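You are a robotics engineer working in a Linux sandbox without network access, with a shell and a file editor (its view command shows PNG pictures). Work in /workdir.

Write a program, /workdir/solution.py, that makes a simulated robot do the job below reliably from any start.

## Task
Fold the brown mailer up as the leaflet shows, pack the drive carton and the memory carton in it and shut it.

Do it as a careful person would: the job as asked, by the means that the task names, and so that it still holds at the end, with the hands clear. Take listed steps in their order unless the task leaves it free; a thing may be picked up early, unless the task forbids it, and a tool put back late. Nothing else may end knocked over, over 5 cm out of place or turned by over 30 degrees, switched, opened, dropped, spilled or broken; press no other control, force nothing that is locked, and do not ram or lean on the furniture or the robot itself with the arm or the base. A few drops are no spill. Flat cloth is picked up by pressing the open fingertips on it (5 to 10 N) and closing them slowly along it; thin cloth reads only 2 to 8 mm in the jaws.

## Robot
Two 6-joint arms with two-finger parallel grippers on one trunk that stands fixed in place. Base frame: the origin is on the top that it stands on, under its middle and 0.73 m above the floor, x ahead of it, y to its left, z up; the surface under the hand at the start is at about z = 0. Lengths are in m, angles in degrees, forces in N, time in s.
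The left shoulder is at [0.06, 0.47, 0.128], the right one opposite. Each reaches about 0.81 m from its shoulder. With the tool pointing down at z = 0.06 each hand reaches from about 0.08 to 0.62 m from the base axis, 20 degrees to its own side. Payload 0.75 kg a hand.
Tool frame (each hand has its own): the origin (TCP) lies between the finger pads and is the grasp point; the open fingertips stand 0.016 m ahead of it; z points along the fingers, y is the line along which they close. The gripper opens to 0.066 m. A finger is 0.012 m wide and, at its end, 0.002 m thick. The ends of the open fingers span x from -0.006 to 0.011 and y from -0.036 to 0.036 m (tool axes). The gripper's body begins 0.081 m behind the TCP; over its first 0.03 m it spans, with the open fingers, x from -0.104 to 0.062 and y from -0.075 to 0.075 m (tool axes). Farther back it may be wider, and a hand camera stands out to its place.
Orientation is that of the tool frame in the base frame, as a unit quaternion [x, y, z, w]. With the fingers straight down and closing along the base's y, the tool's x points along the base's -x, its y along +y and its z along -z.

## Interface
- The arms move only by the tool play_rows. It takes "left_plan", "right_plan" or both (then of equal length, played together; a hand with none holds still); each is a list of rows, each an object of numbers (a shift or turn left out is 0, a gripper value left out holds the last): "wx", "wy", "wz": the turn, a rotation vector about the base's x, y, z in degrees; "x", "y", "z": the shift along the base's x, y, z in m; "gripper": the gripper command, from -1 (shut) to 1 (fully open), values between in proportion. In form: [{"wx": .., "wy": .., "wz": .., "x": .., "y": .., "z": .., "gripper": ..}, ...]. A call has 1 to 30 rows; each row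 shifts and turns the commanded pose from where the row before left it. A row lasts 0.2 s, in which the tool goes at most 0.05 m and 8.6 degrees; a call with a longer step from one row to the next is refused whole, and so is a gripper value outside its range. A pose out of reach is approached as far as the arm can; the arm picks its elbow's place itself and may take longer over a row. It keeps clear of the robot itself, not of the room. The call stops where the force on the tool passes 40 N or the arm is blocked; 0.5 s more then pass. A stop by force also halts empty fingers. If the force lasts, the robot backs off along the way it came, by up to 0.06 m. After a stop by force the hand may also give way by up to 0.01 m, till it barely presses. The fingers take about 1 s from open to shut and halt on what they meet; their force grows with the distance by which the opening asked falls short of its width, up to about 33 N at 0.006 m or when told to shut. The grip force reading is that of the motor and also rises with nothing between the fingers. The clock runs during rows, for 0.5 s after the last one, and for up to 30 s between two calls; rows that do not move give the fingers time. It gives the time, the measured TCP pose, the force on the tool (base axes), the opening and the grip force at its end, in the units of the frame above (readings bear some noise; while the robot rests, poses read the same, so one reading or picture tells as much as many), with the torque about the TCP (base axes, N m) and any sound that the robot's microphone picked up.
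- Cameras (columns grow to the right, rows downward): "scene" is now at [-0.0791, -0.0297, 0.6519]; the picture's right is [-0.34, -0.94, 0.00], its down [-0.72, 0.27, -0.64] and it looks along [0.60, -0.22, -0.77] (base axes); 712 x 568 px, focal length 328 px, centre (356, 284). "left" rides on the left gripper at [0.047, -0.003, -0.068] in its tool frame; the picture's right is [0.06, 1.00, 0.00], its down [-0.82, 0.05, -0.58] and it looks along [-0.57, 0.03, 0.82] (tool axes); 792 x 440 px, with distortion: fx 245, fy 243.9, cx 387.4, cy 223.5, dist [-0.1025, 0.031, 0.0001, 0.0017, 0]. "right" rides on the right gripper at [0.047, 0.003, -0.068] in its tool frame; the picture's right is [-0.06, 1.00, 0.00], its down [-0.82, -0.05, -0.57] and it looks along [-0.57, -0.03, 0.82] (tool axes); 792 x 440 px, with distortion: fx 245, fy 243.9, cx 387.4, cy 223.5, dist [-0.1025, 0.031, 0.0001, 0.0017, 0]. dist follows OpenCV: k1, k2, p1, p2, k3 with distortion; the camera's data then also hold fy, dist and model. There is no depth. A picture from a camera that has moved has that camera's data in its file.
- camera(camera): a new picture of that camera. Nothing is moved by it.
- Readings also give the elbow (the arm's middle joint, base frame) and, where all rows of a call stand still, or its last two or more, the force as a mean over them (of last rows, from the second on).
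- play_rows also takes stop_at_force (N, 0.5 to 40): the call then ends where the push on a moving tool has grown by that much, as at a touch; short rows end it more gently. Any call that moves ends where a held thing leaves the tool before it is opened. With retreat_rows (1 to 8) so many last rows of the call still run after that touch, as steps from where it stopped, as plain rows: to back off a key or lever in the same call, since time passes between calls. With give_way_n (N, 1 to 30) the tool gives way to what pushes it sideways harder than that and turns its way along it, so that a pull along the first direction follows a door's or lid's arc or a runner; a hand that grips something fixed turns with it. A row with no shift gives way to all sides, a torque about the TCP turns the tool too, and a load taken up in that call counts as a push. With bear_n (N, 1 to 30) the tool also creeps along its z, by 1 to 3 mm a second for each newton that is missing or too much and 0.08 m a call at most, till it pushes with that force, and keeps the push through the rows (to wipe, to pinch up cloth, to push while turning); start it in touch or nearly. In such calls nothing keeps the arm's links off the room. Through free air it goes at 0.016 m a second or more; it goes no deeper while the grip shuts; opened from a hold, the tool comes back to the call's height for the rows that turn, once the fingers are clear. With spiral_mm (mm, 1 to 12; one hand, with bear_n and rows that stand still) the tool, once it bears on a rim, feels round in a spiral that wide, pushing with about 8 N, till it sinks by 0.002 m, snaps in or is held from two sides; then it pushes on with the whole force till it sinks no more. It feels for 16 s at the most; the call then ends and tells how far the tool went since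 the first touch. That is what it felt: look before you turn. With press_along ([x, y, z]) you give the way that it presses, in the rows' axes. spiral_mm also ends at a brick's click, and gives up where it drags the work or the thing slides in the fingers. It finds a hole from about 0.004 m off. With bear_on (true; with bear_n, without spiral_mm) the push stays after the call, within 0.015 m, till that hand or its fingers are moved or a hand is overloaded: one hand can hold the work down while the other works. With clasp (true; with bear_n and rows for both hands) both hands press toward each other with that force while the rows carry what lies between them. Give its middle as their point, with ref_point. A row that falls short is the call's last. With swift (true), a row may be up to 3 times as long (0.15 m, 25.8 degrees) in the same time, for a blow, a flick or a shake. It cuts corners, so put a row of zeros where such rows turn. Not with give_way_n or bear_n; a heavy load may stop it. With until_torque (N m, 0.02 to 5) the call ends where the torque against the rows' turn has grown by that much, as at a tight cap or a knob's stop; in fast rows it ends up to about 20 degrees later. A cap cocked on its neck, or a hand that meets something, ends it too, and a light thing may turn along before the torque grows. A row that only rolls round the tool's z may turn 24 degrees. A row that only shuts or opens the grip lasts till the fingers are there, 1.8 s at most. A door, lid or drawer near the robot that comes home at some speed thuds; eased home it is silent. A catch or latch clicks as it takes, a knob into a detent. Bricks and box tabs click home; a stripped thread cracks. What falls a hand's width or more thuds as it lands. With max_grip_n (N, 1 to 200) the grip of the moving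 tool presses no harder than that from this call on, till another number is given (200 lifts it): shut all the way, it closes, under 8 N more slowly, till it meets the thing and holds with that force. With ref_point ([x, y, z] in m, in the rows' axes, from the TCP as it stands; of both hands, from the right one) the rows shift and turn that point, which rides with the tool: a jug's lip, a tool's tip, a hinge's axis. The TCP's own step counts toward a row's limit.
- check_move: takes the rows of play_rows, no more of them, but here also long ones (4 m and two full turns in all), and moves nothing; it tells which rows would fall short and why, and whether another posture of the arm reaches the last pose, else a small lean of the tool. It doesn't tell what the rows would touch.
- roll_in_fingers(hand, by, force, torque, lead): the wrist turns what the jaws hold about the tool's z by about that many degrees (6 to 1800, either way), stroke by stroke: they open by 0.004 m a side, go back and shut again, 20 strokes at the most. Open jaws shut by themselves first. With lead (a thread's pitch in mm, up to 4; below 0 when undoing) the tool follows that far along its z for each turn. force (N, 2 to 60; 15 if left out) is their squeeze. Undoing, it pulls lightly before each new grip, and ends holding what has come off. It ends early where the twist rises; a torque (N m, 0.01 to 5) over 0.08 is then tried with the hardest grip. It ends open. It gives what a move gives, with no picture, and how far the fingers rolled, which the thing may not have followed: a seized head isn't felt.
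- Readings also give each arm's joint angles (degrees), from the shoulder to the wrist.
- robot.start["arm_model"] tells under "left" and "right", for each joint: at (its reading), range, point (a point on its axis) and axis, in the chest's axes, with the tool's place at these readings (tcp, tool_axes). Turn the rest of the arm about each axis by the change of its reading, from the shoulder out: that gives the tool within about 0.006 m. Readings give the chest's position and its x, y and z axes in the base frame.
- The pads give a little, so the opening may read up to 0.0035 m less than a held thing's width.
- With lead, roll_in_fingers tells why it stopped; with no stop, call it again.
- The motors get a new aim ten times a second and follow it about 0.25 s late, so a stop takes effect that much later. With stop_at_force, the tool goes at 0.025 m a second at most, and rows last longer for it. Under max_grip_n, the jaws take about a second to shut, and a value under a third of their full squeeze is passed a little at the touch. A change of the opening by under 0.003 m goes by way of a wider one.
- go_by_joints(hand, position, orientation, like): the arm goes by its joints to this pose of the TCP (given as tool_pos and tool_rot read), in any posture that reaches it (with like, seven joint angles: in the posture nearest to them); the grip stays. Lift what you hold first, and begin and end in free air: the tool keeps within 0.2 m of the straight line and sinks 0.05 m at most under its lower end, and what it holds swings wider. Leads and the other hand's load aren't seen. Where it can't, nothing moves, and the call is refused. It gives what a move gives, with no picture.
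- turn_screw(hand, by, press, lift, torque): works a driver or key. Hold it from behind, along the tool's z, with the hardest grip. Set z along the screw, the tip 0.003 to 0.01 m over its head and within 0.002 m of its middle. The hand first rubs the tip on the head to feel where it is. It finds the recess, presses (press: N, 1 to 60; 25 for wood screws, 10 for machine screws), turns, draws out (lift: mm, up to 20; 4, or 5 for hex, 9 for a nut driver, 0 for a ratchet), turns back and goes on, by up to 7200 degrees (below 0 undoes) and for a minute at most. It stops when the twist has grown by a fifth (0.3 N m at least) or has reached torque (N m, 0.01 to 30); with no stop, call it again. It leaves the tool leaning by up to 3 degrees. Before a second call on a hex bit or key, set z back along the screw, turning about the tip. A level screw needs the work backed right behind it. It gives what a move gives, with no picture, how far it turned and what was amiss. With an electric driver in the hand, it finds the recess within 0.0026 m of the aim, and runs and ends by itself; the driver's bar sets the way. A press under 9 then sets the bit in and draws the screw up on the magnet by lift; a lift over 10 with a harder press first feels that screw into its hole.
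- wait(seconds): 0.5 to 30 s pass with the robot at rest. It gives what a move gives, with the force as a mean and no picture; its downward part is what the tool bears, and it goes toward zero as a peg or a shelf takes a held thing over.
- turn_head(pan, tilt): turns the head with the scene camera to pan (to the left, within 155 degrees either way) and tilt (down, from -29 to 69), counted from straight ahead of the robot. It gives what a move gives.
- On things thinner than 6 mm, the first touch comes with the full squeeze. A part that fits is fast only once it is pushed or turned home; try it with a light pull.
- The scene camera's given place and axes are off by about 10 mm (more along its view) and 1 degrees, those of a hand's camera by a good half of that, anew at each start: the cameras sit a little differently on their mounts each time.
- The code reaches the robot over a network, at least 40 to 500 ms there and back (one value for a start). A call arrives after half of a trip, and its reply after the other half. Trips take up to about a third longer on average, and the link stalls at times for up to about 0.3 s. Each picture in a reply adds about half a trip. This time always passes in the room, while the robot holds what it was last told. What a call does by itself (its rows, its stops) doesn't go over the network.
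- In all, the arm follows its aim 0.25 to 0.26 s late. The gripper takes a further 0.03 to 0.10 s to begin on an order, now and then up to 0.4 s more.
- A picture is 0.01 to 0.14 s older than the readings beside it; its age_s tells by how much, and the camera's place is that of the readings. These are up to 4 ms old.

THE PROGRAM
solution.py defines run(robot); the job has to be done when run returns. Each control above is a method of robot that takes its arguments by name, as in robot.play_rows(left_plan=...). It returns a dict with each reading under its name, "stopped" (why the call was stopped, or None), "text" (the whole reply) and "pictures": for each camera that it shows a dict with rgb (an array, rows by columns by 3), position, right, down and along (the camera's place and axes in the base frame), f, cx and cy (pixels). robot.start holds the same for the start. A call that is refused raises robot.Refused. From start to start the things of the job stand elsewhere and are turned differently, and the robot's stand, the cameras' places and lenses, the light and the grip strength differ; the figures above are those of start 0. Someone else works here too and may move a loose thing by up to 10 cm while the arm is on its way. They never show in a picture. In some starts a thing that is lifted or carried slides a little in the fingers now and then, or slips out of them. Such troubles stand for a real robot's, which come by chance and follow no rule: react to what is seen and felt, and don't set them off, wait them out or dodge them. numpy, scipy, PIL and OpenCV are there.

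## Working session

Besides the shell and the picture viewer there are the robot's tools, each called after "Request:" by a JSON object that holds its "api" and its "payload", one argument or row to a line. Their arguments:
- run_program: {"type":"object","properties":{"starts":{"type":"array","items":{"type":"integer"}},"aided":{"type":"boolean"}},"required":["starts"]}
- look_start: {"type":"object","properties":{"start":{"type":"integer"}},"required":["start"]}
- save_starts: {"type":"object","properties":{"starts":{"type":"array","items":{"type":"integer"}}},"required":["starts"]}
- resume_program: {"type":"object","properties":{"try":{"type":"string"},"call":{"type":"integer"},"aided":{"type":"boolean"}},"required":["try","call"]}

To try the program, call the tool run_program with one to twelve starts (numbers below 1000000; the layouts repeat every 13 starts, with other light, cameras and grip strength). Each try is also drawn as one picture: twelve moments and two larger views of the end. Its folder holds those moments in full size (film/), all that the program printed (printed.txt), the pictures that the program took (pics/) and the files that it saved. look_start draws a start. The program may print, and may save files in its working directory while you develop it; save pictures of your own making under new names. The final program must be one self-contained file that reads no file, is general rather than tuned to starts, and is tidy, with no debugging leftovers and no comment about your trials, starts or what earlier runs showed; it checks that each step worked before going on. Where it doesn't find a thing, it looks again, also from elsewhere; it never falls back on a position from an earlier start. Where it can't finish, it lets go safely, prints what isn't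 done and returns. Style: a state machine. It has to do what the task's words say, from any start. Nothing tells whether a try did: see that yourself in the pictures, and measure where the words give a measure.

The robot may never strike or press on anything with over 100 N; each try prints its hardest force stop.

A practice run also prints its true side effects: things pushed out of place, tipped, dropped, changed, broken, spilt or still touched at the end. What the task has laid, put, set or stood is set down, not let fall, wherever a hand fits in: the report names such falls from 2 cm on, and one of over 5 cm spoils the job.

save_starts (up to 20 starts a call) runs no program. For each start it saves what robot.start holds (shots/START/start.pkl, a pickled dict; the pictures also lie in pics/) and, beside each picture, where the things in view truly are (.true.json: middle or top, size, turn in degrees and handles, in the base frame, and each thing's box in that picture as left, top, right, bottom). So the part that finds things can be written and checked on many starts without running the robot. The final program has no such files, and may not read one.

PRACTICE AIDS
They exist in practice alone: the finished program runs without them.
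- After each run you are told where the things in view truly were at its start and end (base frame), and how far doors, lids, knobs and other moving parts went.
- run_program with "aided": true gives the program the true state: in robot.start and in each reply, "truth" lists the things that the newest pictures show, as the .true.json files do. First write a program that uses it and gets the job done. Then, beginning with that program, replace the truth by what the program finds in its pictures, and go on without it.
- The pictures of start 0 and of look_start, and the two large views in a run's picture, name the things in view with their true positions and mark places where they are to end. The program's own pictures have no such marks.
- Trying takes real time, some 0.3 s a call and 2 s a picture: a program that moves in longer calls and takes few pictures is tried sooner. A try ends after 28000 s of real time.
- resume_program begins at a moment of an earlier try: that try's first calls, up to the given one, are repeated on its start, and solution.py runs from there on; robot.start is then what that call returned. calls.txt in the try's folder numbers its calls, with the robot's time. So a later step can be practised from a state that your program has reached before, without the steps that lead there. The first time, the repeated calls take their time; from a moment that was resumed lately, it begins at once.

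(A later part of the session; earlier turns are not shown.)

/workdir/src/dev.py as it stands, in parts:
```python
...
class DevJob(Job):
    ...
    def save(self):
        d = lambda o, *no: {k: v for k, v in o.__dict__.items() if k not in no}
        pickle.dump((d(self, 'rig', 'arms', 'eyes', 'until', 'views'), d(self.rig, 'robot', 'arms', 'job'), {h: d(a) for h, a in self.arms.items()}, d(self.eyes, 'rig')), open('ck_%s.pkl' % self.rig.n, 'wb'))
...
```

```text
truly, at the start (base frame, m): brown mailer middle [0.215, 0.014, 0.002], turned 103.0 degrees; drive carton middle [0.262, -0.32, 0.013], turned 93.0 degrees; brown mailer inside top [0.211, 0.013, 0.003], turned 103.0 degrees; memory carton middle [0.162, -0.324, 0.013], turned 93.0 degrees; brown mailer front wall middle [0.303, 0.035, 0.002], turned to 0.0 degrees (shut 90.0, open 0.0); brown mailer left front ear middle [0.33, -0.083, 0.002], turned to -0.0 degrees (shut 90.0, open 0.0); brown mailer left outer wall middle [0.245, -0.112, 0.002], turned to -0.0 degrees (shut 90.0, open 0.0); order tray middle [0.212, -0.322, 0.006], turned 93.0 degrees; brown mailer left wall top middle [0.253, -0.146, 0.002], turned to 0.0 degrees (shut 90.0, open 0.0); brown mailer right front ear middle [0.274, 0.153, 0.002], turned to -0.0 degrees (shut 90.0, open 0.0); brown mailer back wall middle [0.127, -0.006, 0.002], turned to -0.0 degrees (shut 90.0, open 0.0); brown mailer right outer wall middle [0.186, 0.141, 0.002], turned to -0.0 degrees (shut 90.0, open 0.0); brown mailer left inner wall middle [0.261, -0.179, 0.002], turned to 0.0 degrees (shut 90.0, open 0.0); brown mailer left back ear middle [0.156, -0.124, 0.002], turned to 0.0 degrees (shut 90.0, open 0.0); brown mailer right wall top middle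 [0.178, 0.175, 0.002], turned to 0.0 degrees (shut 90.0, open 0.0); brown mailer right back ear middle [0.101, 0.112, 0.002], turned to 0.0 degrees (shut 90.0, open 0.0)
truly, at the end (base frame, m): brown mailer middle [0.246, 0.006, 0.002], turned 77.0 degrees; order tray middle [0.212, -0.322, 0.006], turned 93.0 degrees; brown mailer right wall top middle [0.268, 0.098, 0.065], turned to 79.3 degrees (shut 90.0, open 0.0); brown mailer right outer wall middle [0.269, 0.101, 0.033], turned to 89.6 degrees (shut 90.0, open 0.0); brown mailer left wall top middle [0.225, -0.087, 0.065], turned to 79.7 degrees (shut 90.0, open 0.0); brown mailer right inner wall middle [0.267, 0.095, 0.035], turned to 99.9 degrees (shut 90.0, open 0.0); brown mailer left front ear middle [0.26, -0.095, 0.035], turned to 89.8 degrees (shut 90.0, open 0.0); brown mailer right front ear middle [0.304, 0.09, 0.035], turned to 89.8 degrees (shut 90.0, open 0.0); brown mailer left outer wall middle [0.224, -0.09, 0.033], turned to 89.6 degrees (shut 90.0, open 0.0); brown mailer left inner wall middle [0.225, -0.083, 0.035], turned to 99.6 degrees (shut 90.0, open 0.0); brown mailer lid middle [0.242, 0.006, 0.062], turned to 94.6 degrees (shut 90.0, open 0.0); brown mailer front wall middle [0.307, -0.009, 0.033], turned to 83.2 degrees (shut 90.0, open 0.0); brown mailer tuck flap middle [0.3, -0.007, 0.032], turned to 84.5 degrees (shut 90.0, open 0.0); brown mailer back wall middle [0.188, 0.019, 0.033], turned to 87.7 degrees (shut 90.0, open 0.0)
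truly, parts that move: brown mailer front wall turns from 90 (shut) to 0 (open) degrees: 0 at the start, -0.2 to 89.9 on the way, 83.2 at the end; brown mailer left front ear turns from 90 (shut) to 0 (open) degrees: -0 at the start, -7.4 to 165 on the way, 89.8 at the end; brown mailer left outer wall turns from 90 (shut) to 0 (open) degrees: -0 at the start, -2.2 to 90.4 on the way, 89.6 at the end; brown mailer left wall top turns from 90 (shut) to 0 (open) degrees: 0 at the start, 0 to 99.1 on the way, 79.7 at the end; brown mailer right front ear turns from 90 (shut) to 0 (open) degrees: -0 at the start, -0 to 150.4 on the way, 89.8 at the end; brown mailer back wall turns from 90 (shut) to 0 (open) degrees: -0 at the start, -0 to 127.7 on the way, 87.7 at the end; brown mailer right outer wall turns from 90 (shut) to 0 (open) degrees: -0 at the start, -4.9 to 90.4 on the way, 89.6 at the end; brown mailer left inner wall turns from 90 (shut) to 0 (open) degrees: 0 at the start, 0 to 104.6 on the way, 99.6 at the end
The mailer is folded, packed and shut.

start 143: the program ran to its end; ended at 553 s after 321 calls; force stops 0; side effects: none; picture: runs/108_start143/film.png
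truly, at the start (base frame, m): brown mailer middle [0.326, 0.081, 0.002], turned 98.0 degrees; drive carton middle [0.239, -0.296, 0.013], turned -128.0 degrees; brown mailer inside top [0.322, 0.081, 0.003], turned 98.0 degrees; memory carton middle [0.318, -0.357, 0.013], turned -128.0 degrees; brown mailer left inner wall middle [0.355, -0.116, 0.002], turned to 0.0 degrees (shut 90.0, open 0.0); brown mailer back wall middle [0.236, 0.068, 0.002], turned to -0.0 degrees (shut 90.0, open 0.0); order tray middle [0.278, -0.326, 0.006], turned -128.0 degrees; brown mailer left wall top middle [0.35, -0.082, 0.002], turned to 0.0 degrees (shut 90.0, open 0.0); brown mailer left back ear middle [0.255, -0.051, 0.002], turned to 0.0 degrees (shut 90.0, open 0.0); brown mailer left outer wall middle [0.344, -0.047, 0.002], turned to -0.0 degrees (shut 90.0, open 0.0); brown mailer front wall middle [0.415, 0.095, 0.002], turned to 0.0 degrees (shut 90.0, open 0.0); brown mailer lid middle [0.148, 0.055, 0.002], turned to -0.0 degrees (shut 90.0, open 0.0); brown mailer right back ear middle [0.22, 0.188, 0.002], turned to 0.0 degrees (shut 90.0, open 0.0); brown mailer right outer wall middle [0.307, 0.21, 0.002], turned to -0.0 degrees (shut 90.0, open 0.0); brown mailer left lid wing middle [0.163, -0.054, 0.002], turned to 0.0 degrees (shut 90.0, open 0.0); brown mailer left front ear middle [0.431, -0.025, 0.002], turned to -0.0 degrees (shut 90.0, open 0.0)
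truly, at the end (base frame, m): brown mailer middle [0.239, 0.008, 0.002], turned 75.0 degrees; order tray middle [0.278, -0.326, 0.006], turned -128.0 degrees; brown mailer right wall top middle [0.264, 0.1, 0.065], turned to 79.4 degrees (shut 90.0, open 0.0); brown mailer right outer wall middle [0.264, 0.104, 0.033], turned to 89.6 degrees (shut 90.0, open 0.0); brown mailer right inner wall middle [0.263, 0.097, 0.035], turned to 99.8 degrees (shut 90.0, open 0.0); brown mailer right front ear middle [0.299, 0.091, 0.035], turned to 89.6 degrees (shut 90.0, open 0.0); brown mailer left wall top middle [0.215, -0.084, 0.065], turned to 81.5 degrees (shut 90.0, open 0.0); brown mailer left front ear middle [0.25, -0.093, 0.035], turned to 89.8 degrees (shut 90.0, open 0.0); brown mailer left outer wall middle [0.214, -0.087, 0.033], turned to 89.6 degrees (shut 90.0, open 0.0); brown mailer left inner wall middle [0.216, -0.08, 0.035], turned to 97.8 degrees (shut 90.0, open 0.0); brown mailer left lid wing middle [0.213, -0.075, 0.039], turned to 89.0 degrees (shut 90.0, open 0.0); brown mailer lid middle [0.235, 0.009, 0.062], turned to 94.7 degrees (shut 90.0, open 0.0); brown mailer back wall middle [0.181, 0.024, 0.033], turned to 87.6 degrees (shut 90.0, open 0.0); brown mailer front wall middle [0.3, -0.008, 0.033], turned to 83.3 degrees (shut 90.0, open 0.0); brown mailer tuck flap middle [0.292, -0.006, 0.032], turned to 84.4 degrees (shut 90.0, open 0.0)
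truly, parts that move: brown mailer left inner wall turns from 90 (shut) to 0 (open) degrees: 0 at the start, 0 to 109.8 on the way, 97.8 at the end; brown mailer back wall turns from 90 (shut) to 0 (open) degrees: -0 at the start, -0.1 to 127.5 on the way, 87.6 at the end; brown mailer left wall top turns from 90 (shut) to 0 (open) degrees: 0 at the start, 0 to 98.7 on the way, 81.5 at the end; brown mailer left back ear turns from 90 (shut) to 0 (open) degrees: 0 at the start, 0 to 146.4 on the way, 89.5 at the end; brown mailer left outer wall turns from 90 (shut) to 0 (open) degrees: -0 at the start, -2.2 to 90.4 on the way, 89.6 at the end; brown mailer front wall turns from 90 (shut) to 0 (open) degrees: 0 at the start, 0 to 89 on the way, 83.3 at the end; brown mailer lid turns from 90 (shut) to 0 (open) degrees: -0 at the start, -4.1 to 94.7 on the way, 94.7 at the end; brown mailer right back ear turns from 90 (shut) to 0 (open) degrees: 0 at the start, 0 to 165.7 on the way, 89.5 at the end
The mailer is folded, packed and shut.
```

```bash
cd /workdir; ls runs/108_start134 runs/108_start134/pics | head -150 | tr '\n' ' '; echo; grep -n "def \(stow\|fetch\|check\|inspect\|look\)" solution.py; grep -n "^    def \|^class \|^def " solution.py | tail -70
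```

```text
runs/108_start134: calls.txt film film.png pics printed.txt solution.py  runs/108_start134/pics: 000_left.json 000_left.png 000_right.json 000_right.png 000_scene.json 000_scene.png 006_scene.json 006_scene.png 008_left.json 008_left.png 009_right.json 009_right.png 012_left.json 012_left.png 013_right.json 013_right.png 016_left.json 016_left.png 017_right.json 017_right.png 019_left.json 019_left.png 020_right.json 020_right.png 023_left.json 023_left.png 024_right.json 024_right.png 026_left.json 026_left.png 027_right.json 027_right.png 030_scene.json 030_scene.png 033_scene.json 033_scene.png 036_scene.json 036_scene.png 042_scene.json 042_scene.png 048_scene.json 048_scene.png 049_left.json 049_left.png 051_scene.json 051_scene.png 068_scene.json 068_scene.png 072_scene.json 072_scene.png 078_scene.json 078_scene.png 080_scene.json 080_scene.png 096_scene.json 096_scene.png 107_scene.json 107_scene.png 108_right.json 108_right.png 114_scene.json 114_scene.png 118_scene.json 118_scene.png 121_scene.json 121_scene.png 125_scene.json 125_scene.png 131_scene.json 131_scene.png 133_scene.json 133_scene.png 135_scene.json 135_scene.png 141_scene.json 141_scene.png 153_scene.json 153_scene.png 155_scene.json 155_scene.png 166_scene.json 166_scene.png 167_left.json 167_left.png 172_scene.json 172_scene.png 177_scene.json 177_scene.png 186_scene.json 186_scene.png 188_scene.json 188_scene.png 190_scene.json 190_scene.png 197_scene.json 197_scene.png 203_scene.json 203_scene.png 206_scene.json 206_scene.png 211_scene.json 211_scene.png 216_scene.json 216_scene.png 220_scene.json 220_scene.png 221_scene.json 221_scene.png 224_right.json 224_right.png 229_right.json 229_right.png 234_right.json 234_right.png 244_scene.json 244_scene.png 251_scene.json 251_scene.png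 252_right.json 252_right.png 255_scene.json 255_scene.png 256_scene.json 256_scene.png 258_right.json 258_right.png 261_right.json 261_right.png 266_right.json 266_right.png 271_scene.json 271_scene.png 273_scene.json 273_scene.png 274_scene.json 274_scene.png 277_right.json 277_right.png 281_right.json 281_right.png 286_right.json 
894:    def look(self, spread, expect=None, hands=(), scan=None):
1363:    def fetch(self):
1398:    def stow(self):
1523:    def look_at_lid(self, **expect):
801:def apart(a, b):
807:def require(condition, problem):
812:class Job:
815:    def __init__(self, robot):
832:    def run(self, state="survey"):
837:    def step(self, state):
849:    def done(self, part):
856:    def box(self):
859:    def at(self, side, position, rotation, point=TIP):
862:    def over(self, side, position, heading, dip, point=TIP):
868:    def parked(side):
871:    def park(self, *sides):
874:    def withdraw(self, side):
884:    def doubts(self, shape):
894:    def look(self, spread, expect=None, hands=(), scan=None):
911:    def feel_front(self):
917:    def approach(self, paths, spread=PLACE, **options):
925:    def hold(self, side, panel):
934:    def grasp_of(self, shape):
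938:    def carry(self, speed=0.1, sink=None, **goal):
954:    def lean(self, force=15):
961:    def tip(self, **goal):
971:    def is_raised(self):
974:    def stays_rolled(self, side, spread, hands=()):
979:    def watch_side(self, side):
985:    def survey(self):
1010:    def align(self):
1037:    def lift_ear(self):
1061:    def raise_front(self):
1089:    def grip_front(self):
1105:    def raise_back(self):
1127:    def fold_ears(self):
1143:    def push_ear(self, name):
1161:    def lay_back(self):
1179:    def raise_side(self):
1198:    def span(self, outer, inner, x=-5, dip=22):
1204:    def stroke(self, spans, exact=False, **options):
1212:    def roll_inner(self):
1238:    def seat_tabs(self):
1248:    def hand_over(self):
1260:    def take_wall(self):
1270:    def stand_box(self):
1280:    def leave_wall(self):
1291:    def set_down(self):
1302:    def press_tabs(self):
1317:    def pick_wall(self):
1327:    def locate(carton, view):
1331:    def search(self, name):
1342:    def share_within(carton, view, frame, low, high):
1350:    def in_box(self, carton, view):
1356:    def over_carton(self, place, height):
1363:    def fetch(self):
1395:    def is_loaded(self):
1398:    def stow(self):
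1420:    def put_back(self):
1428:    def on_wing(self, side, wing, lid, back, reach=31):
1433:    def fold_wings(self):
1454:    def leave_lid(self, side):
1461:    def turn_box(self):
1470:    def on_lid(self, lid, gap):
1473:    def on_flap(self, flap, lid, twist=0):
1480:    def grip_flap(self):
1496:    def tuck_flap(self):
1523:    def look_at_lid(self, **expect):
1528:    def is_tucked(self):
1532:    def press_lid(self):
1546:    def clear_hands(self):
1559:    def recover(self):
1589:    def give_up(self):
1599:def run(robot):
```

```bash
cd /workdir; sed -n 1325,1432p solution.py; for s in $(seq 134 143); do echo "$s: $(ls runs/108_start$s/pics | grep png | grep -v scene | tail -8 | tr '\n' ' ')"; done
```

```text
    @staticmethod
    def locate(carton, view):
        place = find_carton(view, carton)
        return None if place is None else place @ turn(Z, 180 * (abs((yaw_of(place) - 30 + 180) % 360 - 180) > 90))

    def search(self, name):
        """Looks for a carton from the head, then from the right hand at one lookout after another."""
        place = self.locate(CARTONS[name], self.eyes.view("scene"))
        for position, heading in (((260, -330, 190), 0), ((290, -20, 170), 0), ((230, -200, 200), 80), ((400, -330, 170), 30)):
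            if place is None:
                self.rig.move({"right": placed(position, pointing(heading, 100))}, hold=1)
                place = self.locate(CARTONS[name], self.eyes.view("right"))
        require(place is not None, f"the {name} is not found")
        return place

    @staticmethod
    def share_within(carton, view, frame, low, high):
        """How much of what a view shows of a carton lies within a rectangle of a frame."""
        pixels = next(carton_patches(view, carton), None)
        if pixels is None:
            return 0
        spots = (view.on_level(pixels, SHELF + carton.height / 1000) - frame[:2, 3]) @ frame[:2, :2] * 1000
        return ((spots > low) & (spots < high)).all(1).mean()

    def in_box(self, carton, view):
        """Whether a carton lies within the box, and leaves room for the tuck flap."""
        front = 50 + 2 * max(self.failures["stow"] - 1, 0)
        return (self.share_within(carton, view, self.box, (-68, -97), (68, 97)) > 0.97
                and self.share_within(carton, view, self.box, (-200, -200), (front, 200)) > 0.995)

    def over_carton(self, place, height):
        """The right hand's pose over the next carton. Near the arm's own base it leans and shifts away from that."""
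        x, y, _ = apply(np.linalg.inv(place), self.arms["right"].points[0]) * 1000
        share = np.sign(y) * np.clip((145 + 42 * abs(y) / np.hypot(x, y) - np.hypot(x, y)) / 25, 0, 1)
        room = (OPEN * 1000 - CARTONS[self.to_do[0]].width) / 2 - 4
        return place @ placed((15, -share * room, height), turn(X, 15 * share)[:3, :3] @ DOWN)

    def fetch(self):
        """The right hand picks the next carton up."""
        self.park(1, -1)
        self.look(STANDING)
        if apart(self.box, box_of({**PACKING, "x": 252})) > 45:
            return "take_wall"
        name = self.to_do[0]
        if name not in CARTONS:
            return "fold_wings"
        carton, place = CARTONS[name], self.search(name)
        for height in (130, *[70 + 7 * self.failures["fetch"]] * 3):
            self.rig.place({"right": self.over_carton(place, height)}, grip={"right": OPEN}, tolerance=0.003)
            view = self.eyes.view("right")
            if self.in_box(carton, view):
                self.done(name)
                self.withdraw(-1)
                return "fetch"
            before, place = place, self.locate(carton, view)
            require(place is not None, f"the {name} has been moved")
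            if height < 100 and apart(before, place) < 12:
                break
        self.rig.place({"right": self.over_carton(place, 34)})
        outline = np.array([carton.length, carton.width]) / 2 + (10, 6)
        require(self.share_within(carton, self.eyes.view("right"), place, -outline, outline) > 0.9, f"the {name} has been moved")
        self.rig.move({"right": self.over_carton(place, 6)}, speed=0.03, again=0)
        require(self.rig.miss("right", self.over_carton(place, 6)) < 0.008, f"a finger has met the {name}")
        self.rig.move({}, grip={"right": 0}, hold=5)
        self.load = place
        require(self.is_loaded(), f"the {name} is not gripped")
        self.rig.move({"right": self.over_carton(place, 120)})
        return "stow"

    def is_loaded(self):
        return self.load is not None and abs(self.arms["right"].opening * 1000 + 2 - CARTONS[self.to_do[0]].width) < 4

    def stow(self):
        """The right hand sets the carton down against the back wall, out of the flap's way, and sees that it lies there."""
        name = self.to_do[0]
        carton = CARTONS[name]
        inside = lambda x, z: self.at(1, (x, carton.y, z), DOWN)
        self.rig.move({"right": self.at(1, (40, -150, 125), pointing(25, 90))})
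        require(self.is_loaded(), f"the {name} has slipped out")
        self.approach(lambda: {"right": [inside(30, 100), inside(15, 82)]}, STANDING, tolerance=0.0015)
        require(self.is_loaded(), f"the {name} has slipped out")
        self.rig.move({"right": inside(15, 45)}, speed=0.05)
        self.rig.place({"right": inside(14, 28)}, speed=0.05, tolerance=0.002)
        self.rig.move({"right": [inside(carton.x + 4, 26), inside(carton.x, 8)]}, speed=0.03, hold=1)
        self.rig.move({}, grip={"right": carton.width / 1000 + 0.006}, hold=4)
        self.load = None
        self.rig.move({"right": [inside(carton.x + 6, 45), inside(30, 110)]}, speed=0.08, hold=1)
        self.look(STANDING)
        packed = self.in_box(carton, self.eyes.view("right"))
        self.rig.move({"right": self.at(-1, (40, 170, 150), pointing(-30, 80))})
        require(packed, f"the {name} does not lie in the box")
        self.done(name)
        return "fetch"

    def put_back(self):
        """Sets the carton in the right hand down where it was picked up."""
        self.rig.move({"right": pose(0.08 * Z) @ self.arms["right"].tool}, speed=0.08)
        self.rig.move({"right": self.over_carton(self.load, 120)})
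        self.rig.place({"right": self.over_carton(self.load, 8)}, speed=0.06, tolerance=0.003)
        self.rig.move({}, grip={"right": OPEN}, hold=4)
        self.load = None

    def on_wing(self, side, wing, lid, back, reach=31):
        cos, sin = cos_sin(10)
        grasp = placed((-197, 86.8 + reach, HALF), np.array([[sin, 0, cos], [cos, 0, -sin], [0, 1, 0]]))
        return self.box @ mirrored(folded(("wing", 1), {"back": back, "lid": lid, ("wing", 1): wing}) @ grasp, side)

134: 261_right.png 266_right.png 277_right.png 281_right.png 286_right.png 302_right.png 350_left.png 358_left.png 
135: 249_right.png 266_right.png 273_right.png 276_right.png 281_right.png 298_right.png 347_left.png 355_left.png 
136: 249_right.png 267_right.png 276_right.png 281_right.png 286_right.png 302_right.png 351_left.png 359_left.png 
137: 242_right.png 262_right.png 269_right.png 274_right.png 279_right.png 296_right.png 350_left.png 358_left.png 
138: 234_right.png 252_right.png 259_right.png 262_right.png 265_right.png 282_right.png 323_left.png 331_left.png 
139: 232_right.png 249_right.png 255_right.png 259_right.png 264_right.png 280_right.png 329_left.png 337_left.png 
140: 256_right.png 273_right.png 279_right.png 281_right.png 283_right.png 299_right.png 345_left.png 353_left.png 
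141: 255_right.png 272_right.png 278_right.png 280_right.png 284_right.png 300_right.png 347_left.png 355_left.png 
142: 226_right.png 243_right.png 250_right.png 252_right.png 255_right.png 271_right.png 317_left.png 325_left.png 
143: 236_right.png 256_right.png 262_right.png 265_right.png 270_right.png 286_right.png 336_left.png 344_left.png 
```

```bash
cd /workdir; python3 - <<'E'
from PIL import Image, ImageDraw
import glob
S=list(range(134,144))
for k,grp in enumerate((S[:5],S[5:])):
    W=Image.new('RGB',(1440,5*270))
    for i,s in enumerate(grp):
        d=f'runs/108_start{s}'
        r=Image.open(sorted(glob.glob(d+'/pics/*_right.png'))[-1]).convert('RGB').resize((486,270))
        l=Image.open(sorted(glob.glob(d+'/pics/*_left.png'))[-1]).convert('RGB').resize((486,270))
        c=Image.open(sorted(glob.glob(d+'/pics/*_scene.png'))[-1]).convert('RGB').crop((200,190,512,370)).resize((468,270))
        W.paste(r,(0,i*270)); W.paste(l,(486,i*270)); W.paste(c,(972,i*270))
        ImageDraw.Draw(W).text((5,i*270+8),f'start {s}',fill='red')
    W.save(f'/tmp/v/n{k}.png')
W=Image.new('RGB',(1500,620))
d='runs/108_start134/pics/'
for j,n in enumerate(('256_scene','271_scene','274_scene')):
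    W.paste(Image.open(d+n+'.png').convert('RGB').crop((262,140,712,420)).resize((500,311)),(500*j,0)); ImageDraw.Draw(W).text((500*j+5,5),n,fill='red')
for j,n in enumerate(('258_right','261_right','266_right')):
    W.paste(Image.open(d+n+'.png').convert('RGB').resize((500,278)),(500*j,320)); ImageDraw.Draw(W).text((500*j+5,325),n,fill='red')
W.save('/tmp/v/mv.png')
E
```

```text
(no output)
```

View /tmp/v/n0.png

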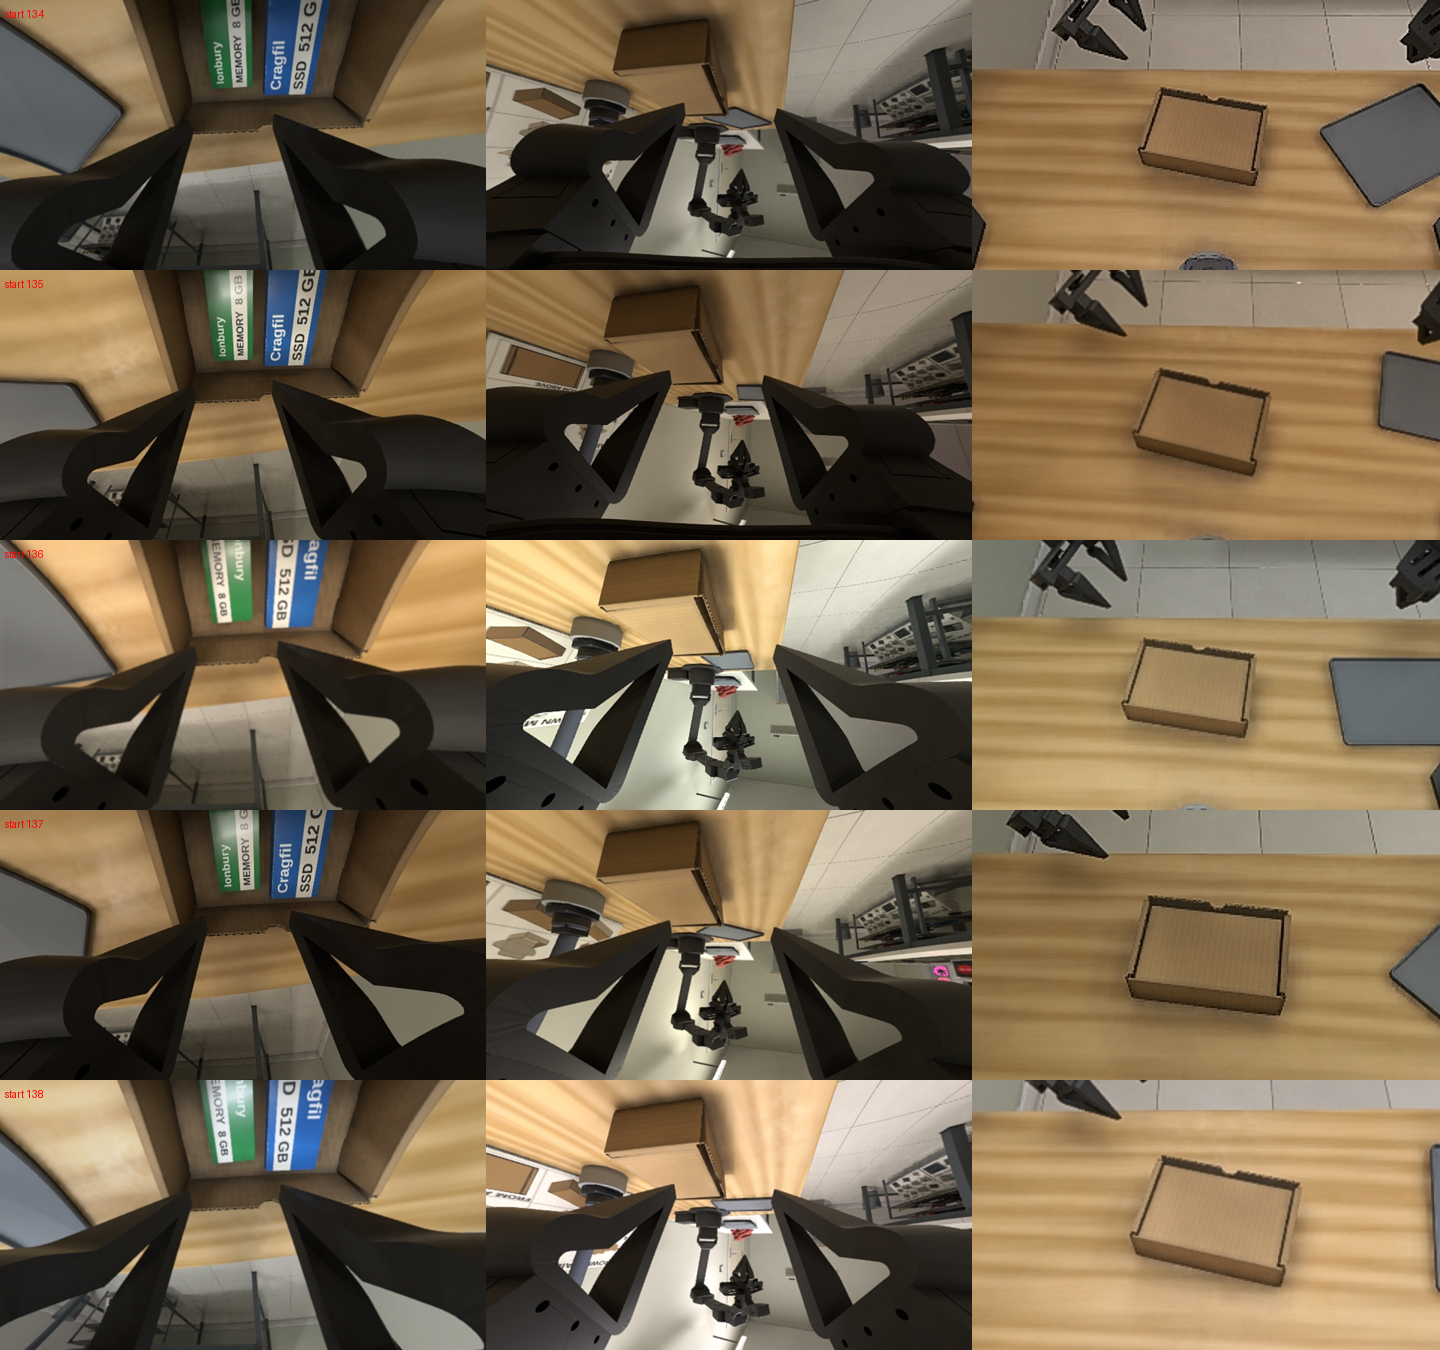

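View /tmp/v/n1.png

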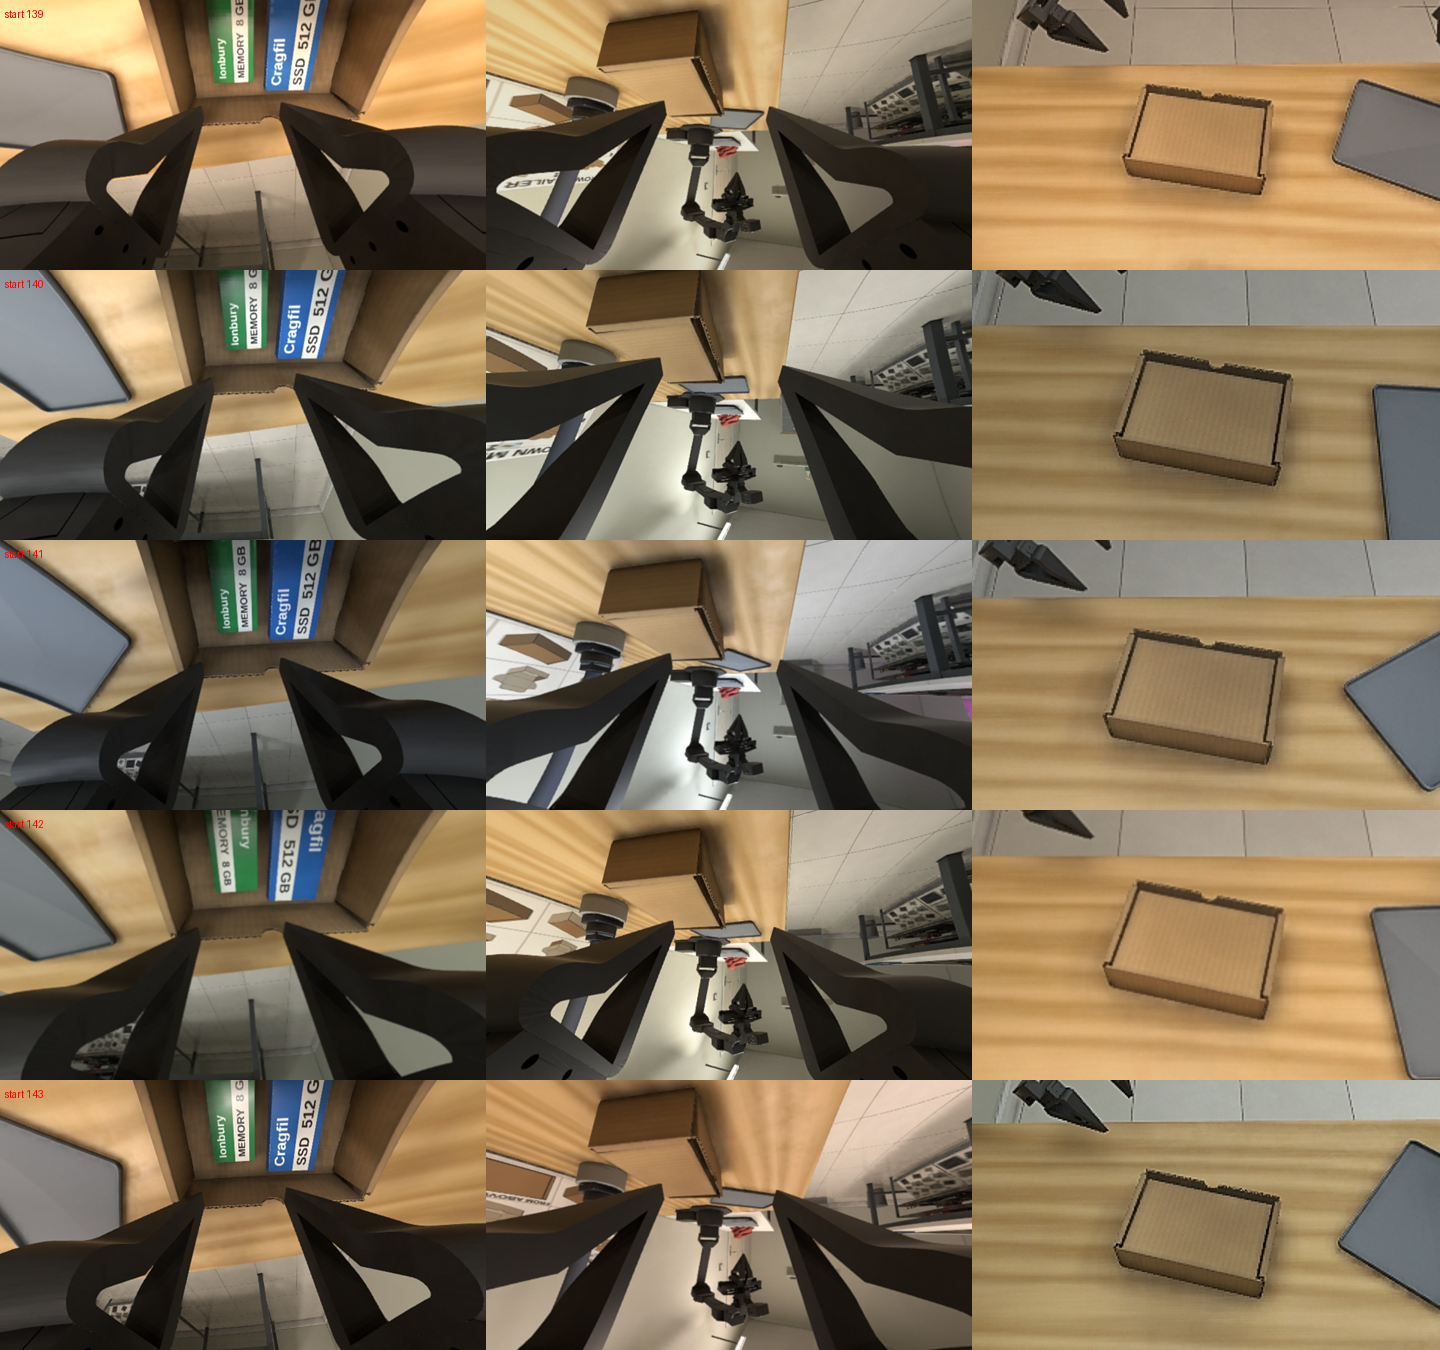

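View /tmp/v/mv.png

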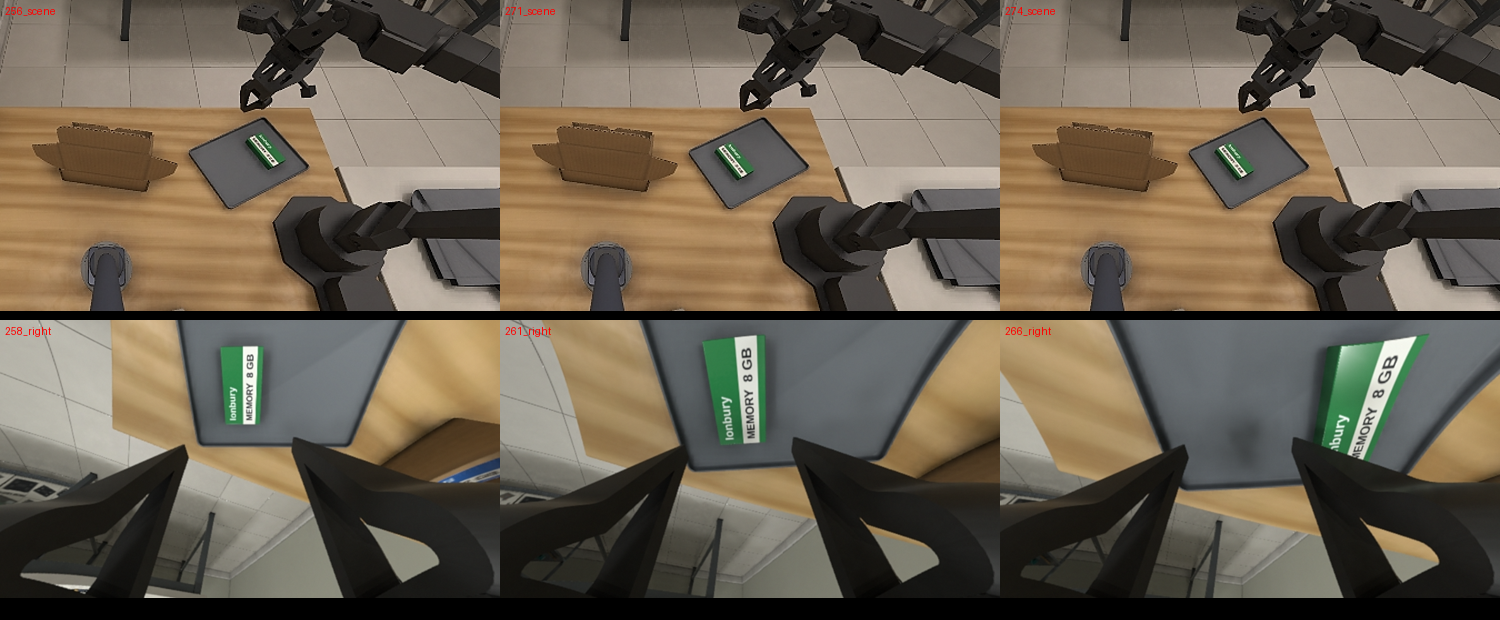

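```bash
cd /workdir; cmp solution.py runs/108_start143/solution.py && cmp solution.py runs/107_start124/solution.py && echo "same as tried"; python3 -m py_compile solution.py && echo compiles; grep -n "^import\|^from" solution.py; echo "-- file access / aids / leftovers:"; grep -n -i -E "open\(|pickle|imwrite|imread|\.save|np\.load|truth|debug|todo|trial|start [0-9]|earlier run" solution.py; echo "-- prints:"; grep -n "print(" solution.py; sed -n 1,14p solution.py; sed -n 1586,1600p solution.py
```

```text
same as tried
compiles
2:import re
3:from collections import Counter, namedtuple
4:from functools import lru_cache
5:from itertools import dropwhile, product
7:import cv2
8:import numpy as np
9:from scipy.fft import fft2, ifft2, next_fast_len
10:from scipy.ndimage import map_coordinates
11:from scipy.optimize import least_squares
12:from scipy.spatial.transform import Rotation
-- file access / aids / leftovers:
-- prints:
835:        print("Not done: " + ", ".join(self.to_do) if self.to_do else "The mailer is folded, packed and shut.")
841:            print(f"{state}: {failure}")
"""Folds a flat mailer into a box, packs two cartons in it and shuts it, with two arms."""
import re
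from collections import Counter, namedtuple
from functools import lru_cache
from itertools import dropwhile, product

import cv2
import numpy as np
from scipy.fft import fft2, ifft2, next_fast_len
from scipy.ndimage import map_coordinates
from scipy.optimize import least_squares
from scipy.spatial.transform import Rotation

HANDS = ("left", "right")
            return "take_wall"
        return "pick_wall" if self.failed == "press_tabs" else "press_tabs"

    def give_up(self):
        """Sets down what the hands hold, and takes them away."""
        self.clear_hands()
        if self.holder:
            self.carry(tilt=0, sink=0, x=280)
            self.holder = None
            self.clear_hands()
        return "done"


def run(robot):
    Job(robot).run()
```

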